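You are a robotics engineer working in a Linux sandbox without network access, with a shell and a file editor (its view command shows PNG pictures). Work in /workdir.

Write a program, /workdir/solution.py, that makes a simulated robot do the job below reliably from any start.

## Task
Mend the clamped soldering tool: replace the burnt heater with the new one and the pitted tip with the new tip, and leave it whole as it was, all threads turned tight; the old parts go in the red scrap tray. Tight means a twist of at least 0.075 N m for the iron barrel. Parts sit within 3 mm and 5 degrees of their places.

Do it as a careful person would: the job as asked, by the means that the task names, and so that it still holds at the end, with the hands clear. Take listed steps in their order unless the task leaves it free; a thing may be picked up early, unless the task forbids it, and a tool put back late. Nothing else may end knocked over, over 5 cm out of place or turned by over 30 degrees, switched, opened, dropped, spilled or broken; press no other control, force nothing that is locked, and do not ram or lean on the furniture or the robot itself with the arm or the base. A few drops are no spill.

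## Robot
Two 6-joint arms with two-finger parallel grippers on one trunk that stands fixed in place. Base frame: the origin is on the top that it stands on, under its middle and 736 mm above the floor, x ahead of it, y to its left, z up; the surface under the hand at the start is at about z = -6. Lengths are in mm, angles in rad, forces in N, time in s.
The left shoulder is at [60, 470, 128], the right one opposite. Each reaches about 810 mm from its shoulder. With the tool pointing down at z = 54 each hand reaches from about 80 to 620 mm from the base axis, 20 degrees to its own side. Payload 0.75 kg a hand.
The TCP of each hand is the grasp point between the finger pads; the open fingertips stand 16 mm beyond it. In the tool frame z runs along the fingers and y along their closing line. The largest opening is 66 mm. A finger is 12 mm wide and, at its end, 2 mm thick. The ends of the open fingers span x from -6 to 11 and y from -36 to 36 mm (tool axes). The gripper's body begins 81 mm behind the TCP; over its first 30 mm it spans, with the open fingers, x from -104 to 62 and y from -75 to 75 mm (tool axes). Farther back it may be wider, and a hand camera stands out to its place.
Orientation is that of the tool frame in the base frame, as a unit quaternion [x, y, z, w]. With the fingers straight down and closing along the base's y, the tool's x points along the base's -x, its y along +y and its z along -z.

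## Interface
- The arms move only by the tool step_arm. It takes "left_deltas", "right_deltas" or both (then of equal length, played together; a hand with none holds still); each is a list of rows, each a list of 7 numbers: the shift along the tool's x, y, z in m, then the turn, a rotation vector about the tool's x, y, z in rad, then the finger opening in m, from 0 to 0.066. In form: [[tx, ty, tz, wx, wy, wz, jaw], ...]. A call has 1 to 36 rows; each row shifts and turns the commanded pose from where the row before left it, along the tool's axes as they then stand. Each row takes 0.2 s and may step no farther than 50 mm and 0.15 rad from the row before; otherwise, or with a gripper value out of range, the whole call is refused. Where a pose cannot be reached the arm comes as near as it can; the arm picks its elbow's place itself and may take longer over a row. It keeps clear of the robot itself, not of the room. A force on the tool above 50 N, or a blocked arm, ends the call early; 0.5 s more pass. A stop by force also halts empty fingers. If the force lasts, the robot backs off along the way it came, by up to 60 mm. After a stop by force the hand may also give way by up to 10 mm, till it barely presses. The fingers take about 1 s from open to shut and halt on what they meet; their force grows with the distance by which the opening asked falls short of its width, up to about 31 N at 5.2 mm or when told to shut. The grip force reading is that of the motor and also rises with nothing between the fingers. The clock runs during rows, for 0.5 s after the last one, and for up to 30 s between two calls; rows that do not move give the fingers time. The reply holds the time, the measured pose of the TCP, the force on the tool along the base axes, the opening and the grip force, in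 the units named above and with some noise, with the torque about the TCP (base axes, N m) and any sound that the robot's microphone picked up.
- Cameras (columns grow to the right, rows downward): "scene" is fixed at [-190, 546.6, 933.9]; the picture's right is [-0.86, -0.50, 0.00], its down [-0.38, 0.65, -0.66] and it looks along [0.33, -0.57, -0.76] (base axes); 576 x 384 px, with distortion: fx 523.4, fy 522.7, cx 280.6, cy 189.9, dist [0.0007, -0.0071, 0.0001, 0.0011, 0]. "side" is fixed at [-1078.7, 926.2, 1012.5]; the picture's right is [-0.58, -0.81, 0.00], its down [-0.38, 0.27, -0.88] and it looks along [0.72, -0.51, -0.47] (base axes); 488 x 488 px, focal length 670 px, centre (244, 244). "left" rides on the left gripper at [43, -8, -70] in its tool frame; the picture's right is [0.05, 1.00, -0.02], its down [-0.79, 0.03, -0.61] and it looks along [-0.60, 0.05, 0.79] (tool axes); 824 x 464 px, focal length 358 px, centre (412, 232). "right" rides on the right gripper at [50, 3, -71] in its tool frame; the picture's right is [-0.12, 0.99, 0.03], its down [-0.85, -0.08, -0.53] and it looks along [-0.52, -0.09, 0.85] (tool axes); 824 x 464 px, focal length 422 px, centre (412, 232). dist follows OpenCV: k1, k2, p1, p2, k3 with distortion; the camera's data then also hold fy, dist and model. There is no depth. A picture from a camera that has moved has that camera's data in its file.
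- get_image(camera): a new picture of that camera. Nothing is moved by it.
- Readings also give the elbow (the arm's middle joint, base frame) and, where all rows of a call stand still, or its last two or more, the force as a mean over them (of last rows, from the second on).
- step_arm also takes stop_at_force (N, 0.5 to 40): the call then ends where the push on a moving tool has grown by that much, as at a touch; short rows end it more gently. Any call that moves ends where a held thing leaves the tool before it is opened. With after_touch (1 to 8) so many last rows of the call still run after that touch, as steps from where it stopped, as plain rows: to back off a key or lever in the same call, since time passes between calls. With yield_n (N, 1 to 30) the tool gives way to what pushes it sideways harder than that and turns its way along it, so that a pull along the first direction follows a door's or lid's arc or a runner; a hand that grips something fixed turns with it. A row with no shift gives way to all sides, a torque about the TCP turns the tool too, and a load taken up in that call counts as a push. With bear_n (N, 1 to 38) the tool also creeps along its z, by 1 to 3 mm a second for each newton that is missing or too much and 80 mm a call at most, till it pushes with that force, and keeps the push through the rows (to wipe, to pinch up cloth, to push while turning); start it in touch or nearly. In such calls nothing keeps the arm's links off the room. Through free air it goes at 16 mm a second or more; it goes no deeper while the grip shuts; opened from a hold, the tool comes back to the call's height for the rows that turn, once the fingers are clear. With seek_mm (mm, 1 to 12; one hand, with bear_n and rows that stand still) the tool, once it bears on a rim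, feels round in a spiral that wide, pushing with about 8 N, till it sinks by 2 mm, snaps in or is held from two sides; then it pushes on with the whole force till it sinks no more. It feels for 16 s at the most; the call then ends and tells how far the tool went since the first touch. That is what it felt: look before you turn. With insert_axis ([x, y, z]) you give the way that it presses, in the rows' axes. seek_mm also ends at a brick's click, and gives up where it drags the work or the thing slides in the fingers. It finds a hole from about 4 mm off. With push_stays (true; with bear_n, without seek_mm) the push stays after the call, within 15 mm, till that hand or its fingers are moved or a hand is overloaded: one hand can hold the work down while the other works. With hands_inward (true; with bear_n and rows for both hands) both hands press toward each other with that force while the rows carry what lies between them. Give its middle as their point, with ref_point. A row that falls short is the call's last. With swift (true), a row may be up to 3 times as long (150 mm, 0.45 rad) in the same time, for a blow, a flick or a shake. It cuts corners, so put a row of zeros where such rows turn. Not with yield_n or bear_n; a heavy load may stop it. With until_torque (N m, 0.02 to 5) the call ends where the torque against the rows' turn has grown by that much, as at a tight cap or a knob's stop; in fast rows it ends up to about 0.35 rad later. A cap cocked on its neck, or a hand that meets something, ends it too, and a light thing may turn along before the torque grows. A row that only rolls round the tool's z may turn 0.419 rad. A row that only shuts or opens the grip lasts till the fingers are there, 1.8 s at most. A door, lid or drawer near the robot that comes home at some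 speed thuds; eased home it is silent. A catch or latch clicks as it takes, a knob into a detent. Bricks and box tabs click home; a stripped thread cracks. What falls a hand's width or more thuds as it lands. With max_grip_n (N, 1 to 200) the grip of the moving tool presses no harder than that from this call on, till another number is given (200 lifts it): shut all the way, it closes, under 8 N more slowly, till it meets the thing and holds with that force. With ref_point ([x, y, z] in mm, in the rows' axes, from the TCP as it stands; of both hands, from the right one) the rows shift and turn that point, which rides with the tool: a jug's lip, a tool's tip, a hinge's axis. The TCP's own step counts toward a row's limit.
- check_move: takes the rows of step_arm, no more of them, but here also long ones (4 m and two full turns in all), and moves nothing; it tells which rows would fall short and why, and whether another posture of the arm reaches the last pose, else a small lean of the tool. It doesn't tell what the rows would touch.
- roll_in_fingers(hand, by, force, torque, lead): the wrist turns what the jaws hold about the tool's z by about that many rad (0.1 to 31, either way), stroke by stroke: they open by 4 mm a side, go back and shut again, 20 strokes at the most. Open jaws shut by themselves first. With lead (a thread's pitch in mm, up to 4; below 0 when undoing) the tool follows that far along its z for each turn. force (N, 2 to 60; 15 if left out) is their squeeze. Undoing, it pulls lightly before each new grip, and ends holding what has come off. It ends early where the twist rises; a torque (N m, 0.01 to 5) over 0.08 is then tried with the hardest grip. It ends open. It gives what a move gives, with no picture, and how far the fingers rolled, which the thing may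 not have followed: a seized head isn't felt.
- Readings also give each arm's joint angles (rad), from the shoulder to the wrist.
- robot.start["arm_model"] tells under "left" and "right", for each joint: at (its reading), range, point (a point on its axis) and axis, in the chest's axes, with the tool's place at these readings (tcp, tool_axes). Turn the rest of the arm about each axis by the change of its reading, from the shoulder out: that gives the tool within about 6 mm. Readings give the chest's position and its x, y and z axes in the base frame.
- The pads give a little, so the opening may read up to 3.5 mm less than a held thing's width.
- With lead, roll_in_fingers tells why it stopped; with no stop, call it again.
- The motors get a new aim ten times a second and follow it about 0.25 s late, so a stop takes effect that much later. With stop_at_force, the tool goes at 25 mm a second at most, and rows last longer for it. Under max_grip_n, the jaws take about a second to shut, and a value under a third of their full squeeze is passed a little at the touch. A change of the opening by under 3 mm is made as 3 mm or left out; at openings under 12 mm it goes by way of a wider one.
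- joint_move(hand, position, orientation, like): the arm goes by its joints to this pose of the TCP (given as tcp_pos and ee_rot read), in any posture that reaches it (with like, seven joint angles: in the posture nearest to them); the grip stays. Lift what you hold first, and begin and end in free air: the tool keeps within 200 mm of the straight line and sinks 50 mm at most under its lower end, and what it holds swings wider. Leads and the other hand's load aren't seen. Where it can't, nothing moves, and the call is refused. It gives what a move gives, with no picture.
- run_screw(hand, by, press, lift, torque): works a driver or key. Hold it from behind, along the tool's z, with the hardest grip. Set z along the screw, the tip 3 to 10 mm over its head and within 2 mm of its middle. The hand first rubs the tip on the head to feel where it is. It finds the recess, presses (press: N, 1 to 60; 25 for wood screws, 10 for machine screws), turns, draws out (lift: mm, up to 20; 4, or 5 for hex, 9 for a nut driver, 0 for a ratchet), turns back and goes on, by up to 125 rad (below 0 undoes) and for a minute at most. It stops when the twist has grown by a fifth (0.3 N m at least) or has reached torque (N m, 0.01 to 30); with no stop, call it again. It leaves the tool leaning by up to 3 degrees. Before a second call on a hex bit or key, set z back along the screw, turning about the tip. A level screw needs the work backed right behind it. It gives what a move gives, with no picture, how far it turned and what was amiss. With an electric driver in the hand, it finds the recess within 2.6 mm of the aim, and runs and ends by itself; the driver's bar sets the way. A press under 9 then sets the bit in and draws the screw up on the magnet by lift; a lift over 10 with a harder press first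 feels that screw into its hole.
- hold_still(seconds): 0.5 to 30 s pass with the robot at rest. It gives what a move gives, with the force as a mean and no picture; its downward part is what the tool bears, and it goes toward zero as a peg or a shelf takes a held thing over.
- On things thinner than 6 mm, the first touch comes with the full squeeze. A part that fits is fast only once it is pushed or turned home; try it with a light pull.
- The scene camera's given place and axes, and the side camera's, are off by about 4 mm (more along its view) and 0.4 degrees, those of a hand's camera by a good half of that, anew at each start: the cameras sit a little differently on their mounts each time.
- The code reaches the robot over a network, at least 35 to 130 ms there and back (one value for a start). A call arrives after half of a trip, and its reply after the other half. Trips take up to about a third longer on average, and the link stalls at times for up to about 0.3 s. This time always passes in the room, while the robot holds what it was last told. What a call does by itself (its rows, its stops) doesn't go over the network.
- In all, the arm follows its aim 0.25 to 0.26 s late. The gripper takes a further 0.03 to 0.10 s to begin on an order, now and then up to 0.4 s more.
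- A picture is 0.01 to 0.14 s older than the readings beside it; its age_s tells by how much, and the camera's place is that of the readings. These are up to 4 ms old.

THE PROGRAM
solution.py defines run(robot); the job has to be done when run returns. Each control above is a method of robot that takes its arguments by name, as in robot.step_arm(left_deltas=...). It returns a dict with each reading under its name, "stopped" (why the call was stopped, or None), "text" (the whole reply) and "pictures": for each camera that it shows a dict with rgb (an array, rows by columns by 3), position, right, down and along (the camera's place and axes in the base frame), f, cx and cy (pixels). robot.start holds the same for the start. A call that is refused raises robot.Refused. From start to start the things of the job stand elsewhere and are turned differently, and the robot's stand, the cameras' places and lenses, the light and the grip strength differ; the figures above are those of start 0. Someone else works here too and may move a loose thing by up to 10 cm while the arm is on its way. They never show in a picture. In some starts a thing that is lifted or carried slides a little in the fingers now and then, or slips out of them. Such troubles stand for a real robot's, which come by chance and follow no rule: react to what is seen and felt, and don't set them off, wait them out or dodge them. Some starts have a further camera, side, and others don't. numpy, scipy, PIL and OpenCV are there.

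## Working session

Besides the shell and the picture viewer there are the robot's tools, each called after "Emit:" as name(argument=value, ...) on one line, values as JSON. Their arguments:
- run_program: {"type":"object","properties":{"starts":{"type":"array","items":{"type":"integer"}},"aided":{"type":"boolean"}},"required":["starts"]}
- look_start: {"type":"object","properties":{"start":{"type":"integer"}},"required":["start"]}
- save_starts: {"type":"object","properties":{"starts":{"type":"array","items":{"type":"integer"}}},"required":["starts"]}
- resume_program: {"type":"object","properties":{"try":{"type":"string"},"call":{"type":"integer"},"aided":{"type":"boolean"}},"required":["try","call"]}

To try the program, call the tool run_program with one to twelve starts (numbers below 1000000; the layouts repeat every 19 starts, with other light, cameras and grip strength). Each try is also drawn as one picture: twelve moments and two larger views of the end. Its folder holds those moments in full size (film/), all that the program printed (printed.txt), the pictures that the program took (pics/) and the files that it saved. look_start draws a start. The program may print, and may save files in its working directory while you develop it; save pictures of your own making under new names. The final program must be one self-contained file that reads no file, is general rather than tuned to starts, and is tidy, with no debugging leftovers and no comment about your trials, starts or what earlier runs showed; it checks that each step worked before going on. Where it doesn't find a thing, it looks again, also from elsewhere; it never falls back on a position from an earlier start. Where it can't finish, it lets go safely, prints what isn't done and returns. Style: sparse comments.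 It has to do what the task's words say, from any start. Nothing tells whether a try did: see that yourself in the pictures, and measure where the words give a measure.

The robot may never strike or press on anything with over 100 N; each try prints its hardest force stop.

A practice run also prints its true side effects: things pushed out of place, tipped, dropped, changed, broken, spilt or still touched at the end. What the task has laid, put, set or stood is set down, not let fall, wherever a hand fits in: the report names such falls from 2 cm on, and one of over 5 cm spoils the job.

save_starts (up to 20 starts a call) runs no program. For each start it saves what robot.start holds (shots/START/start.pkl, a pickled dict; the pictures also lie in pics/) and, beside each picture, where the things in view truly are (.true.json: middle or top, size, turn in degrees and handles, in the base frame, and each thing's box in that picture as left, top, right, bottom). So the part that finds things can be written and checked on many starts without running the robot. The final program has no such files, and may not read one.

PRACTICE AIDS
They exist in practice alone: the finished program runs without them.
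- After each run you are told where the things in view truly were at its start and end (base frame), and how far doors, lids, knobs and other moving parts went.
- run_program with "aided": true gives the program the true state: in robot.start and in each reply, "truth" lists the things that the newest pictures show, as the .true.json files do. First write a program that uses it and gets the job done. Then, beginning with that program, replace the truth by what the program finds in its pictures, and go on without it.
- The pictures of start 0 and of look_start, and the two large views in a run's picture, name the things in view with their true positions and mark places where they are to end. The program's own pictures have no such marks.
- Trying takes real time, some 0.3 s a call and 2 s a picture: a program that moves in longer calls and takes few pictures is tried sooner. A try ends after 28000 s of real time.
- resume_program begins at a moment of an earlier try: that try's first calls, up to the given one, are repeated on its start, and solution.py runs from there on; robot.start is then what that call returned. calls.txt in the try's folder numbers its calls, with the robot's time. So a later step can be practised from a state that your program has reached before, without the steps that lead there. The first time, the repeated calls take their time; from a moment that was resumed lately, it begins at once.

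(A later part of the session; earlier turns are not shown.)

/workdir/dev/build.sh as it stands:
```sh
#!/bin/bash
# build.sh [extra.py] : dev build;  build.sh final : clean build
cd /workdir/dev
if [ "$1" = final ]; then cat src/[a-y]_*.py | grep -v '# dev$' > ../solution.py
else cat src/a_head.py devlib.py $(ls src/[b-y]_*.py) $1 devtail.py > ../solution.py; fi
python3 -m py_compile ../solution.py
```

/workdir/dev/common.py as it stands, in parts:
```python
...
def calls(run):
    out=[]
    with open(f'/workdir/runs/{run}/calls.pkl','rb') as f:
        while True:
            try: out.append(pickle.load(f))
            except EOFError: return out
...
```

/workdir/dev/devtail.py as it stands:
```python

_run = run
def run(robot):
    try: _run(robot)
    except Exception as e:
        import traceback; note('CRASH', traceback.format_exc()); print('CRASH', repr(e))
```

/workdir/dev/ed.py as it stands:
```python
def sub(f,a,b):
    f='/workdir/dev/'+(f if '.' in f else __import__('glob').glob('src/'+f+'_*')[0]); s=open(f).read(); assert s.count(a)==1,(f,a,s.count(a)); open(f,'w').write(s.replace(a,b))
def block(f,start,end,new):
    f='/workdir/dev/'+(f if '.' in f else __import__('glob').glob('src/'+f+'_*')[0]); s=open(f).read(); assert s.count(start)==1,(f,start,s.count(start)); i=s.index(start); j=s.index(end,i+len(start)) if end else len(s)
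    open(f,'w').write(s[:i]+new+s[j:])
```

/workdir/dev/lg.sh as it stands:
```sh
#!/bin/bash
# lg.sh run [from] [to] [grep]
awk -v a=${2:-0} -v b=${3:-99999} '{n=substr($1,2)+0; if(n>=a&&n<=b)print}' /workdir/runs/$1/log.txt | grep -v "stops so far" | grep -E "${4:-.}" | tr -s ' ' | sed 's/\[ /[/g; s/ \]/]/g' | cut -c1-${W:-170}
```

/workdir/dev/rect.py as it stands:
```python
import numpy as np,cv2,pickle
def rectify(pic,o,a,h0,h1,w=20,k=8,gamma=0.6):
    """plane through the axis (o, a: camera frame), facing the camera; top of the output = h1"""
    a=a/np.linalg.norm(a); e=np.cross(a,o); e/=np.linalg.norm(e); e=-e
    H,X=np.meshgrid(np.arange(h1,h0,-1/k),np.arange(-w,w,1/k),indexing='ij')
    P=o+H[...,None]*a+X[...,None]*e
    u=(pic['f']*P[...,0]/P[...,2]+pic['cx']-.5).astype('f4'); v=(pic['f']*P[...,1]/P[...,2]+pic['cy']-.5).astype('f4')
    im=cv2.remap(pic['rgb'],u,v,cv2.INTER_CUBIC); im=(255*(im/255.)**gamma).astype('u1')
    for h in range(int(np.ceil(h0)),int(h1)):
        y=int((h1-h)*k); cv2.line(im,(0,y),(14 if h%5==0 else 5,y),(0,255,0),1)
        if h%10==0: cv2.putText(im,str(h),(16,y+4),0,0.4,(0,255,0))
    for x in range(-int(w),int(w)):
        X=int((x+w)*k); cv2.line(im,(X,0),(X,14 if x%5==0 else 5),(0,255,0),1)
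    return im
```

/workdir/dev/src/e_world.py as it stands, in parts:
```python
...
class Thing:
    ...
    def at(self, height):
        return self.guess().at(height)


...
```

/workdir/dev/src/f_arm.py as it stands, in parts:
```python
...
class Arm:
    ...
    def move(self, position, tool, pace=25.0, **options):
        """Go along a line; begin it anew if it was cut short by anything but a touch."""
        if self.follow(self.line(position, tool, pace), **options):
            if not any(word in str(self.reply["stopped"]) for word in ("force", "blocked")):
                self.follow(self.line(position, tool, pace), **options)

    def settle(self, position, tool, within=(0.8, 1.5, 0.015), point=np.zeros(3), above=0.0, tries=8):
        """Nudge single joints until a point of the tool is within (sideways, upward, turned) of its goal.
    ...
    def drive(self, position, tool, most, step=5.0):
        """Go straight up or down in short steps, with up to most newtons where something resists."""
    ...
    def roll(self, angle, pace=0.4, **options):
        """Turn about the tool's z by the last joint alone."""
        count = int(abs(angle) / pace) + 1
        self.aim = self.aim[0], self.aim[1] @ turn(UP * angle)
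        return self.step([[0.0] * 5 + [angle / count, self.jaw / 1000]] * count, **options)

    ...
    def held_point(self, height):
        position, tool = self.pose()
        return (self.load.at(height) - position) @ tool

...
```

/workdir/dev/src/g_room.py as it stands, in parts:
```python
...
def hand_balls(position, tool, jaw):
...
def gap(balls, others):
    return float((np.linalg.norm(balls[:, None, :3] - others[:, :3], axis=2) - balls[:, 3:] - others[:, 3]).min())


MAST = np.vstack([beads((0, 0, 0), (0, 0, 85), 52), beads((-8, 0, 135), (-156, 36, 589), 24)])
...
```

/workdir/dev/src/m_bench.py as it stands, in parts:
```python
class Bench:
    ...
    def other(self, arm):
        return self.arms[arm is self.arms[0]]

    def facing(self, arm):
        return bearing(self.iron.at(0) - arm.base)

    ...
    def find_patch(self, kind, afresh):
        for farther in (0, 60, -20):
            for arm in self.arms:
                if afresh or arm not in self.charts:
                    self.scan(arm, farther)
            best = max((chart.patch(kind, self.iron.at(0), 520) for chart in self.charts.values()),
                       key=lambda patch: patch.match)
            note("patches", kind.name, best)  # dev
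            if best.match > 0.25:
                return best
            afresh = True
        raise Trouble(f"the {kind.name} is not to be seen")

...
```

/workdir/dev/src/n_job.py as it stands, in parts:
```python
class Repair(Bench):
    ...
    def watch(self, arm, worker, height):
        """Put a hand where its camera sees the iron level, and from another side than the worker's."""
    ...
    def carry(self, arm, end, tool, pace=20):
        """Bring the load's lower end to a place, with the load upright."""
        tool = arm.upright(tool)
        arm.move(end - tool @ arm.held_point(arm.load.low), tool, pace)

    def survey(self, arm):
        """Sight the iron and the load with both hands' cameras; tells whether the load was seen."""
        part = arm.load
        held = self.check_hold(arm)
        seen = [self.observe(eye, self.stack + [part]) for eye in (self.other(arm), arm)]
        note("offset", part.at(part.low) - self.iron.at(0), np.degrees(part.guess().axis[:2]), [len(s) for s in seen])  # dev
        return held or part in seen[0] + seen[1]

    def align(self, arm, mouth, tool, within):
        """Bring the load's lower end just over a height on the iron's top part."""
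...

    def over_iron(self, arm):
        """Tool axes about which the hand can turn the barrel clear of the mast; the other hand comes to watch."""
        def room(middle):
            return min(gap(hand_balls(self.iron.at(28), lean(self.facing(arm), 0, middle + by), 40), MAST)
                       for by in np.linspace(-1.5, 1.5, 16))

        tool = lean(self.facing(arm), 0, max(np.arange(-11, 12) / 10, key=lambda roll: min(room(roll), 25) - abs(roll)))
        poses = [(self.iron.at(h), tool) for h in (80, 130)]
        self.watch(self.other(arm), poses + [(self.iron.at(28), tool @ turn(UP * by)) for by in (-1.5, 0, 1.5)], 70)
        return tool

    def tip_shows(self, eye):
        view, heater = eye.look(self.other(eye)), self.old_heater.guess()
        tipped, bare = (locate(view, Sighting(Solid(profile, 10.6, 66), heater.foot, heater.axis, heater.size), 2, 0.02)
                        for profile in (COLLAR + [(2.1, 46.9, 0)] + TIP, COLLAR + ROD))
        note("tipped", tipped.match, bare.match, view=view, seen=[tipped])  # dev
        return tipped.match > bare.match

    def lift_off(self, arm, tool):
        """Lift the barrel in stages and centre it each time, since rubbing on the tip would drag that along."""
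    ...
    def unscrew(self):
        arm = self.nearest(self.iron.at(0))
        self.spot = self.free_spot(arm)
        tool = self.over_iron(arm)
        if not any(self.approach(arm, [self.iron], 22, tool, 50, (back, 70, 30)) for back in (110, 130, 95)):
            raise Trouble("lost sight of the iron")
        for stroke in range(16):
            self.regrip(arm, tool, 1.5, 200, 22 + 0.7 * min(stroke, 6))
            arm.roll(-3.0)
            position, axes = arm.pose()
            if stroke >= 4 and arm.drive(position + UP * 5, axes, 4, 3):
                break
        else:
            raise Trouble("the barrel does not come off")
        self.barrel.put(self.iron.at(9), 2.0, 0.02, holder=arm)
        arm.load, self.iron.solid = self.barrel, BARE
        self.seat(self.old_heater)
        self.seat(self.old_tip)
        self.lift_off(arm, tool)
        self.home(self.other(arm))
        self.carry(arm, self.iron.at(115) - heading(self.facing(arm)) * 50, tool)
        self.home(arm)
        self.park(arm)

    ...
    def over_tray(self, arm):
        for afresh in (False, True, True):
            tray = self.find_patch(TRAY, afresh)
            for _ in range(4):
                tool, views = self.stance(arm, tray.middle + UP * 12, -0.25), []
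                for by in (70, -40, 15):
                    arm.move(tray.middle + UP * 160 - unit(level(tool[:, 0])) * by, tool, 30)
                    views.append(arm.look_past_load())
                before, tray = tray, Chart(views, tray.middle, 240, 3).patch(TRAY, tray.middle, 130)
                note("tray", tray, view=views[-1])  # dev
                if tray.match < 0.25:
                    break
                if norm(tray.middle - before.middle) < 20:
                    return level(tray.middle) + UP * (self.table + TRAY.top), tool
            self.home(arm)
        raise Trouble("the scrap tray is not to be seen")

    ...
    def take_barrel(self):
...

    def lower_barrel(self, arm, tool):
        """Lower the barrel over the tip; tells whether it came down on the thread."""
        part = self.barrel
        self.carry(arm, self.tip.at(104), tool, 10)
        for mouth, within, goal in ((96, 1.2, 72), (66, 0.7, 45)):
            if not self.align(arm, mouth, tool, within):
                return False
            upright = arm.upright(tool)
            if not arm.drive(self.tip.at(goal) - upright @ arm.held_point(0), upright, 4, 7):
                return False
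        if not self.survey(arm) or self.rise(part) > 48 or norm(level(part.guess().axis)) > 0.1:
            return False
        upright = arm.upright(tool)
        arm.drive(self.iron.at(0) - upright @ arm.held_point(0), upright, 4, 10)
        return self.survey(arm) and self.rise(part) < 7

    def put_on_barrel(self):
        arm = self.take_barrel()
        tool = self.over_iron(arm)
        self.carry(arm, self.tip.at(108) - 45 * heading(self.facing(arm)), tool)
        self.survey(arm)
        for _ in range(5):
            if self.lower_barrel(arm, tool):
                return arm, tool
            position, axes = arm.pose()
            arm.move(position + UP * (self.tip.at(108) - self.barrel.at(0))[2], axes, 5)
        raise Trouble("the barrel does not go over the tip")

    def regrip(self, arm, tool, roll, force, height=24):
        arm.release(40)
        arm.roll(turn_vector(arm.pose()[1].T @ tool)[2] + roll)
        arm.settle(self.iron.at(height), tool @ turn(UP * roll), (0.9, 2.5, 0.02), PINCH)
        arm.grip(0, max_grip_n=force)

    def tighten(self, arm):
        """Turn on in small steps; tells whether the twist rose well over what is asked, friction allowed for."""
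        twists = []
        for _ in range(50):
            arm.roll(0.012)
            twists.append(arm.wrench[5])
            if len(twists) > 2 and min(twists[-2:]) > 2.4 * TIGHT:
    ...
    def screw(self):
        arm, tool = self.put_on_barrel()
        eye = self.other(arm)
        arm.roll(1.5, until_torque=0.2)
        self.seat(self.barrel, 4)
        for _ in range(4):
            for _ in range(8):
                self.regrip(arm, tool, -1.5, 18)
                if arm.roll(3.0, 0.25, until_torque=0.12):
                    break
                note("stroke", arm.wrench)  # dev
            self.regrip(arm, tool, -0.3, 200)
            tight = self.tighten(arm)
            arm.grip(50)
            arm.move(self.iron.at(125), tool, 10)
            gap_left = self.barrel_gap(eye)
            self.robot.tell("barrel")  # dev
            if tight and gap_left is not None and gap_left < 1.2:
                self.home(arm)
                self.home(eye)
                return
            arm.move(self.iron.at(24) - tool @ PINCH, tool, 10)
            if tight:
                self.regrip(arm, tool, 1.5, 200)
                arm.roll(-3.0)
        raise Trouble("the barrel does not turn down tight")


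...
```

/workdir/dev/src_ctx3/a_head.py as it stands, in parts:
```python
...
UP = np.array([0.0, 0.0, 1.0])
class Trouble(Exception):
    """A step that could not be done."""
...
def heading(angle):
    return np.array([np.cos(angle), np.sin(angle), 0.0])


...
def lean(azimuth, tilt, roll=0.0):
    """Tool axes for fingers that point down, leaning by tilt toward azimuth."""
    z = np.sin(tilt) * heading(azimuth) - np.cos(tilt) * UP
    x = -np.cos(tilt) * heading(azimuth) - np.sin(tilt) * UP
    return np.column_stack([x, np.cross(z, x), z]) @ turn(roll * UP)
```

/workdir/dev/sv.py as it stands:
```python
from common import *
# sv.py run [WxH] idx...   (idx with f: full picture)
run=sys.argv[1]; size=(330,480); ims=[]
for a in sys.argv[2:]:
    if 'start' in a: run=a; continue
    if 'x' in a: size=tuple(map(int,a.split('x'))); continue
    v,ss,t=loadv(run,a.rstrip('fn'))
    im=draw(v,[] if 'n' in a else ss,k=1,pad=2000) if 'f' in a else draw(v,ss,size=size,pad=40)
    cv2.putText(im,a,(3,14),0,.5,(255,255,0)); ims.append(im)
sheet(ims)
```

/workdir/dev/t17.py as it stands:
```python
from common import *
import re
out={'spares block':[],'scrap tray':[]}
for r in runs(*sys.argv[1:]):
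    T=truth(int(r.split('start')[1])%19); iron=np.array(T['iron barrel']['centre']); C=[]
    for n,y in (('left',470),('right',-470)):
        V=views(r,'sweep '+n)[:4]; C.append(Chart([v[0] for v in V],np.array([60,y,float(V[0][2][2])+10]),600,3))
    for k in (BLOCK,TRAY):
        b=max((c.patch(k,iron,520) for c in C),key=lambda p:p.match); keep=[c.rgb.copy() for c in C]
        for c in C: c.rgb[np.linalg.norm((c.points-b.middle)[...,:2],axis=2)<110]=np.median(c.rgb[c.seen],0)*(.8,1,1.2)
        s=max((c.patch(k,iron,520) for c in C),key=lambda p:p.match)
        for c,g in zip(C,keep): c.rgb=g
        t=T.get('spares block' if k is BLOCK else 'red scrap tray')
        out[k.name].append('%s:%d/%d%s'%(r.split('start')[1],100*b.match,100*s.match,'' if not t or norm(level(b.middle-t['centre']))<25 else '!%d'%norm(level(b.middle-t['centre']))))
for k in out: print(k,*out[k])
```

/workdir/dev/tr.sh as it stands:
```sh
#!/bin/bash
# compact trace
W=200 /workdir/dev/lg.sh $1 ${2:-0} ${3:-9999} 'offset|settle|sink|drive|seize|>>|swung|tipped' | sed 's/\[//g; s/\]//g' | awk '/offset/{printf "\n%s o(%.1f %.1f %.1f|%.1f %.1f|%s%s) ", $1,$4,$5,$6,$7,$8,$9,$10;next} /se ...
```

```bash
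cd /workdir/dev && sed -i "s/'' if not t or norm/'' if not t or 'centre' not in t or norm/" t17.py && time python3 t17.py 018 021 023
```

```text
spares block 40:58/40 41:68/5 42:68/23 43:67/2 44:64/22 50:63/2 48:62/7 49:73/10 50:67/2 51:71/26 52:69/12 53:66/4 54:67/21 55:72/20 49:73/16 52:69/11 57:71/2 58:66/18 59:66/17 60:67/3 61:68/26 62:71/18
scrap tray 40:91/0 41:79/1 42:80/0 43:73/0 44:74/1 50:85/0 48:86/-1 49:88/-1 50:85/0 51:74/0 52:71/0 53:89/-1 54:74/-1 55:90/0 49:88/-1 52:71/0 57:70/-1 58:88/0 59:90/0 60:81/1 61:84/-2 62:75/0
real	3m5.842s
user	3m5.776s
sys	0m0.224s
```

```bash
cd /workdir/dev && cat > p5.py <<'E'
from ed import *
sub('m','if best.match > 0.25:','if best.match > 0.42:')
sub('n','if tray.match < 0.25:','if tray.match < 0.3:')
block('n','    def over_iron','    def tip_shows','''    def over_iron(self, arm):
        """Tool axes about which the hand can turn the barrel clear of the mast, and axes with which
        its camera looks across the view of the other hand, which comes to watch."""
        def pose(roll, height=28):
            return self.iron.at(height), lean(self.facing(arm), 0, roll)

        def room(poses):
            return min(25, *(gap(hand_balls(*each, 40), MAST) for each in poses))

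        eye, stroke, heights = self.other(arm), np.linspace(-1.5, 1.5, 16), (28, 80, 130)
        middle = max(np.arange(-11, 12) / 10, key=lambda roll: room(map(pose, roll + stroke)) - abs(roll))
        across = max(middle + stroke, key=lambda roll: room(pose(roll, height) for height in heights)
                     - 15 * abs(np.cos(self.facing(arm) - roll - self.facing(eye))))
        self.watch(eye, [pose(across, height) for height in heights] + [pose(middle + by) for by in stroke[::3]], 70)
        return pose(middle)[1], pose(across)[1]

''')
sub('n','''        tool = self.over_iron(arm)
        if not any''','''        tool, across = self.over_iron(arm)
        if not any''')
sub('n','''        self.lift_off(arm, tool)
''','''        self.lift_off(arm, across)
''')
sub('n','heading(self.facing(arm)) * 50, tool)','heading(self.facing(arm)) * 60, across)')
block('n','    def lower_barrel','    def regrip','''    def lower_barrel(self, arm, tool):
        """Lead the mouth of the barrel's sleeve down the tip; tells whether the barrel came down on the thread."""
        part, catches = self.barrel, 0
        self.carry(arm, self.tip.at(104), tool, 10)
        if not self.align(arm, 96, tool, 1.2):
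            return False
        for _ in range(20):
            rise, upright = self.rise(part) / self.world.size, arm.upright(tool)
            goal = max(stage for stage in (72, 54, 40, 22, -2) if stage < rise - 7)
            guide = self.tip if goal > 30 else self.iron
            nudge = heading(2.4 * catches) * min(0.4 * catches, 1.3) * (catches > 1)
            if arm.drive(guide.at(goal + 28) + nudge - upright @ arm.held_point(28), upright, 4, 6):
                catches = 0
            else:
                catches += 1
            if not self.survey(arm) or catches > 7:
                return False
            rise = self.rise(part) / self.world.size
            if rise < 7.5:
                return True
            if catches:
                position, axes = arm.pose()
                arm.move(position + UP * 4, axes, 3)
                self.survey(arm)
                rise += 4
            guide = self.tip if rise > 45 else self.iron
            nudge = heading(2.4 * catches) * min(0.4 * catches, 1.3) * (catches > 1)
            arm.settle(guide.at(rise + 28) + nudge, arm.upright(tool), (0.6, 2.5, 0.025), arm.held_point(28))
        return False

    def put_on_barrel(self):
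        arm = self.take_barrel()
        tool, across = self.over_iron(arm)
        self.carry(arm, self.tip.at(108) - 60 * heading(self.facing(arm)), across)
        self.survey(arm)
        for _ in range(3):
            if self.lower_barrel(arm, across):
                return arm, tool
            position, axes = arm.pose()
            arm.move(position + UP * (self.tip.at(108) - self.barrel.at(0))[2], axes, 5)
        raise Trouble("the barrel does not go over the tip")

''')
sub('n','''        arm.roll(1.5, until_torque=0.2)
''','')
E
python3 p5.py && ./build.sh && echo ok
```

```text
ok
```

Emit:
run_program(starts=[52,59,60,61,63,64])

```text
start 52: the program ran to its end; ended at 357 s after 290 calls; force stops 0; side effects: none; picture: runs/024_start52/film.png
truly, at the start (base frame, mm): new tip middle [64.0, 119.0, 37.0], turned 109.0 degrees; new heater middle [72.0, 163.0, 40.0], turned -124.0 degrees; iron barrel middle [99.0, -68.0, 166.0], turned -94.0 degrees; red scrap tray top [35.0, -284.0, 1.0], turned -93.0 degrees; unplugged cord middle [208.0, -268.0, 2.0]; loose mains plug middle [359.0, -465.0, 5.0], turned -69.0 degrees; red scrap tray middle [35.0, -284.0, 8.0], turned -93.0 degrees
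truly, at the end (base frame, mm): new tip middle [64.0, 119.0, 37.0], turned 109.0 degrees; new heater middle [72.0, 163.0, 40.0], turned -124.0 degrees; iron barrel middle [99.0, -68.0, 171.0], turned 29.0 degrees; pitted tip middle [99.0, -68.0, 194.0], turned -127.0 degrees; red scrap tray top [35.0, -284.0, 1.0], turned -93.0 degrees; spares block middle [50.0, 145.0, 12.0], turned -124.0 degrees; red scrap tray middle [35.0, -284.0, 8.0], turned -93.0 degrees; unplugged cord middle [208.0, -268.0, 2.0]
Not done: scrapping the pitted tip, scrapping the burnt heater, fitting the new heater, fitting the new tip, screwing on the barrel (the pitted tip does not come out).

start 59: the program ran to its end; ended at 744 s after 623 calls; force stops 0; side effects: none; picture: runs/024_start59/film.png
truly, at the start (base frame, mm): new tip middle [-5.0, 243.0, 45.0], turned 52.0 degrees; new heater middle [-3.0, 288.0, 47.0], turned -114.0 degrees; iron barrel middle [58.0, 51.0, 189.0], turned -91.0 degrees; red scrap tray top [7.0, -169.0, 3.0], turned -91.0 degrees; soldering iron leaflet middle [338.0, 260.0, 123.0], turned -68.0 degrees; loose mains plug middle [254.0, -374.0, 7.0], turned -80.0 degrees
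truly, at the end (base frame, mm): new tip middle [58.0, 51.0, 220.0], turned 96.0 degrees; new heater middle [58.0, 51.0, 186.0], turned -132.0 degrees; iron barrel middle [58.0, 51.0, 189.0], turned 3.0 degrees; burnt heater middle [13.0, -152.0, 8.0], turned -158.0 degrees; pitted tip middle [-2.0, -171.0, 6.0], turned 43.0 degrees; red scrap tray top [7.0, -168.0, 3.0], turned -91.0 degrees; spares block middle [-23.0, 264.0, 16.0], turned -114.0 degrees; red scrap tray middle [7.0, -168.0, 9.0], turned -91.0 degrees; unplugged cord middle [149.0, -153.0, 4.0]; soldering iron leaflet middle [338.0, 260.0, 123.0], turned -68.0 degrees; loose mains plug middle [254.0, -374.0, 7.0], turned -80.0 degrees
The iron is mended.

start 60: the program ran to its end; ended at 548 s after 410 calls; force stops 0; side effects: none; picture: runs/024_start60/film.png
truly, at the start (base frame, mm): new tip middle [56.0, 148.0, 38.0], turned 4.0 degrees; new heater middle [80.0, 191.0, 41.0], turned -116.0 degrees; iron barrel middle [155.0, 111.0, 176.0], turned -85.0 degrees; red scrap tray top [124.0, -112.0, -1.0], turned -85.0 degrees; soldering iron leaflet middle [375.0, 273.0, 134.0], turned -98.0 degrees; loose mains plug middle [427.0, -245.0, 3.0], turned -44.0 degrees; spares block middle [60.0, 169.0, 11.0], turned -116.0 degrees
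truly, at the end (base frame, mm): new tip middle [57.0, 149.0, 38.0], turned 5.0 degrees; new heater middle [155.0, 111.0, 174.0], turned -120.0 degrees; iron barrel middle [186.0, 280.0, 32.0], turned 159.0 degrees; burnt heater middle [140.0, -107.0, 3.0], turned -8.0 degrees; pitted tip middle [107.0, -106.0, 2.0], turned -8.0 degrees; red scrap tray top [125.0, -112.0, -1.0], turned -85.0 degrees; red scrap tray middle [125.0, -112.0, 5.0], turned -85.0 degrees; spares block middle [61.0, 170.0, 11.0], turned -115.0 degrees; soldering iron leaflet middle [375.0, 273.0, 134.0], turned -98.0 degrees; unplugged cord middle [261.0, -81.0, 0.0]
Not done: fitting the new tip, screwing on the barrel (the new tip could not be taken).

start 61: the program ran to its end; ended at 658 s after 531 calls; force stops 0; side effects: none; picture: runs/024_start61/film.png
truly, at the start (base frame, mm): new tip middle [77.0, 182.0, 42.0], turned 81.0 degrees; new heater middle [59.0, 233.0, 45.0], turned -52.0 degrees; iron barrel middle [172.0, -8.0, 188.0], turned -84.0 degrees; red scrap tray top [147.0, -232.0, 0.0], turned -84.0 degrees; soldering iron leaflet middle [368.0, 150.0, 125.0], turned -72.0 degrees; unplugged cord middle [301.0, -197.0, 2.0]; red scrap tray middle [147.0, -232.0, 7.0], turned -84.0 degrees; spares block middle [71.0, 203.0, 14.0], turned -52.0 degrees; loose mains plug middle [447.0, -395.0, 5.0], turned -85.0 degrees
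truly, at the end (base frame, mm): new tip middle [172.0, -8.0, 219.0], turned 51.0 degrees; new heater middle [171.0, -8.0, 185.0], turned -60.0 degrees; iron barrel middle [172.0, -8.0, 188.0], turned 178.0 degrees; burnt heater middle [159.0, -230.0, 5.0], turned -10.0 degrees; pitted tip middle [134.0, -224.0, 4.0], turned -19.0 degrees; red scrap tray top [147.0, -232.0, 0.0], turned -84.0 degrees; spares block middle [73.0, 206.0, 14.0], turned -54.0 degrees; red scrap tray middle [147.0, -232.0, 7.0], turned -84.0 degrees; soldering iron leaflet middle [368.0, 150.0, 125.0], turned -72.0 degrees; unplugged cord middle [301.0, -197.0, 2.0]
The iron is mended.

start 63: the program ran to its end; ended at 653 s after 542 calls; force stops 0; side effects: none; picture: runs/024_start63/film.png
truly, at the start (base frame, mm): new tip middle [139.0, 175.0, 30.0], turned -96.0 degrees; new heater middle [128.0, 206.0, 33.0], turned -78.0 degrees; iron barrel middle [115.0, -53.0, 157.0], turned -90.0 degrees; red scrap tray top [64.0, -273.0, -6.0], turned -90.0 degrees; loose mains plug middle [374.0, -437.0, -2.0], turned -47.0 degrees; unplugged cord middle [218.0, -251.0, -5.0]
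truly, at the end (base frame, mm): new tip middle [116.0, -53.0, 185.0], turned -68.0 degrees; new heater middle [116.0, -53.0, 155.0], turned -104.0 degrees; iron barrel middle [115.0, -53.0, 157.0], turned -150.0 degrees; burnt heater middle [80.0, -272.0, -2.0], turned 1.0 degrees; pitted tip middle [47.0, -270.0, -3.0], turned -3.0 degrees; red scrap tray top [65.0, -273.0, -6.0], turned -90.0 degrees; red scrap tray middle [65.0, -273.0, 1.0], turned -90.0 degrees; spares block middle [127.0, 179.0, 5.0], turned -79.0 degrees; unplugged cord middle [218.0, -251.0, -5.0]
The iron is mended.

start 64: the program ran to its end; ended at 831 s after 618 calls; force stops 0; side effects: none; picture: runs/024_start64/film.png
truly, at the start (base frame, mm): new tip middle [225.0, 71.0, 37.0], turned -168.0 degrees; new heater middle [207.0, 94.0, 39.0], turned -71.0 degrees; iron barrel middle [122.0, -16.0, 164.0], turned -89.0 degrees; red scrap tray top [76.0, -237.0, 1.0], turned -89.0 degrees; unplugged cord middle [195.0, -221.0, 2.0]; loose mains plug middle [323.0, -414.0, 5.0], turned -58.0 degrees; red scrap tray middle [76.0, -237.0, 8.0], turned -89.0 degrees; soldering iron leaflet middle [384.0, 79.0, 138.0], turned -89.0 degrees
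truly, at the end (base frame, mm): new tip middle [122.0, -16.0, 191.0], turned 145.0 degrees; new heater middle [122.0, -16.0, 162.0], turned -87.0 degrees; iron barrel middle [122.0, -16.0, 164.0], turned 64.0 degrees; burnt heater middle [88.0, -234.0, 5.0], turned 156.0 degrees; pitted tip middle [60.0, -232.0, 4.0], turned 175.0 degrees; red scrap tray top [76.0, -237.0, 1.0], turned -89.0 degrees; red scrap tray middle [76.0, -237.0, 8.0], turned -89.0 degrees; unplugged cord middle [195.0, -221.0, 2.0]; spares block middle [209.0, 68.0, 12.0], turned -71.0 degrees; soldering iron leaflet middle [384.0, 79.0, 138.0], turned -89.0 degrees; loose mains plug middle [323.0, -414.0, 5.0], turned -58.0 degrees
The iron is mended.
```

```bash
cd /workdir/dev && ./tr.sh 024_start52 100 150 | head -12; python3 - <<'E'
from common import *
for c in calls('024_start52'):
    if c[3]['stopped'] and 'held' in c[3]['stopped']:
        for d in calls('024_start52'):
            if -9<d[0]-c[0]<2: o=d[3]; print(d[0],len(list(d[2].values())[0]),o['time_s'],o['right_tcp_pos'],o['right_opening'],o.get('heard'))
E
./lg.sh 024_start60 330 420 'upright|sight|patches' | head -12 | cut -c1-130
```

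```text
s1 d0:0(0,-0) d4:-0(0,-0) s1 d0:3(0,-1) d0:2(0,-1) 
#117 o(0.1 -0.0 4.4|-0.4 0.1|2,2) s8 
#128 o(0.1 -0.0 4.7|-0.7 -0.1|2,2) s8 {#138 184s swung 0.618 0.02 -0.01 -1. v35} 
#140 o(-0.1 0.1 4.8|-0.0 -0.2|2,2) s8 
144 2 198.2 [94.6, -69.4, 221.7] 7.9 None
145 2 199.2 [94.6, -69.4, 221.7] 7.9 None
146 2 200.1 [94.6, -69.4, 221.7] 7.9 None
147 2 201.1 [94.7, -69.4, 221.7] 7.9 None
148 2 202.1 [94.7, -69.4, 221.7] 7.9 None
152 2 206.1 [94.8, -71.2, 245.2] 0.0 None
153 2 207.0 [95.3, -68.0, 238.5] 0.0 None
#336 431s patches spares block Patch(match=0.7114594645872538, middle=array([57. , 166.9 , 4.38]), along=array([0.38, 0.92, 0.])) 
#342 441s upright new tip [0.67 0.67 0.75] [54.82 150.43 -29.25] [v150]
#342 441s upright new tip [0.66 0.67 0.75] [53.54 151.29 -28.67] [v151]
#342 441s upright new tip [0.67 0.67 0.75] [54.47 150.22 -29.63] [v152]
#344 445s sight left new tip 0.47 101 [10.93 -6.99 -13.53] [-0.39 0.01] [10.57 10.23 9.87] 0.953 [v153]
#366 478s patches spares block Patch(match=0.7015869841265381, middle=array([57. , 166.9 , 4.38]), along=array([0.38, 0.92, 0.])) 
#372 488s upright new tip [0.63 0.69 0.81] [54.98 151.48 -27.9] [v162]
#372 488s upright new tip [0.63 0.68 0.81] [52.49 151.62 -27.45] [v163]
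#372 488s upright new tip [0.63 0.68 0.81] [54. 151.21 -28.72] [v164]
#374 492s sight left new tip 0.54 101 [-4.31 -0.2 1.82] [-1.22 -0.08] [12.68 12.34 12.5] 0.953 [v165]
#376 494s sight left new tip 0.52 101 [-0.36 -0.04 0.16] [-0.61 0.13] [1.76 2.72 6.69] 0.953 [v166]
#398 527s patches spares block Patch(match=0.7055657022327595, middle=array([63. , 169.9 , 4.34]), along=array([0.38, 0.92, 0.])) 
```

```bash
cd /workdir/dev && cat > cl.py <<'E'
from common import *
for d in calls(sys.argv[1]):
    if int(sys.argv[2])<=d[0]<=int(sys.argv[3]):
        o=d[3]; k=list(d[2])[0]; n=k[:-7]; print(d[0],n[0],len(d[2][k]),*o[n+'_tcp_pos'],'op',o[n+'_opening'],'q6 %.2f'%o[n+'_joint angles'][6],'F',*o[n+'_ft_force'],o.get('heard') or '',(o['stopped'] or '')[30:60])
E
python3 cl.py 024_start52 101 119; python3 sv.py 024_start60 153f 165f || rm m0.png
```

```text
101 r 2 97.5 -68.7 166.7 op 21.6 q6 1.49 F -0.6 4.9 1.5  
102 r 8 94.4 -68.5 167.0 op 21.6 q6 -1.49 F -2.7 0.6 3.2  
103 r 3 94.5 -68.6 167.2 op 21.6 q6 -1.50 F 0.0 -0.8 -20.6  
104 r 3 94.6 -68.6 167.2 op 21.6 q6 -1.50 F 0.8 5.3 -18.1  
105 r 2 94.4 -68.5 167.1 op 21.6 q6 -1.50 F 0.1 3.0 -0.1  
106 r 2 94.4 -68.4 167.1 op 39.6 q6 -1.50 F 0.4 2.2 -0.4  
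107 r 8 94.6 -68.6 166.6 op 39.6 q6 1.49 F 0.1 5.0 1.3  
108 r 2 97.9 -68.7 166.9 op 39.6 q6 1.50 F -1.5 1.8 -0.4  
109 r 2 97.9 -68.7 166.9 op 21.2 q6 1.50 F 1.3 3.5 1.0  
110 r 8 94.2 -68.0 167.3 op 21.2 q6 -1.48 F -1.8 3.6 5.8  
111 r 3 94.4 -69.0 170.3 op 21.2 q6 -1.48 F -0.8 0.3 -4.4  
112 r 3 94.2 -69.1 172.1 op 21.2 q6 -1.48 F 0.2 0.1 -4.6  
113 r 36 96.8 -67.2 175.2 op 21.6 q6 0.30 F 1.2 2.6 -5.4  
114 r 21 97.8 -68.6 174.6 op 21.6 q6 1.31 F 0.3 -3.4 -7.7  
118 r 2 96.8 -68.8 183.5 op 7.9 q6 1.30 F 0.7 1.6 -6.6  
119 r 2 96.8 -68.8 183.5 op 7.9 q6 1.32 F 1.4 7.8 -1.8  
```

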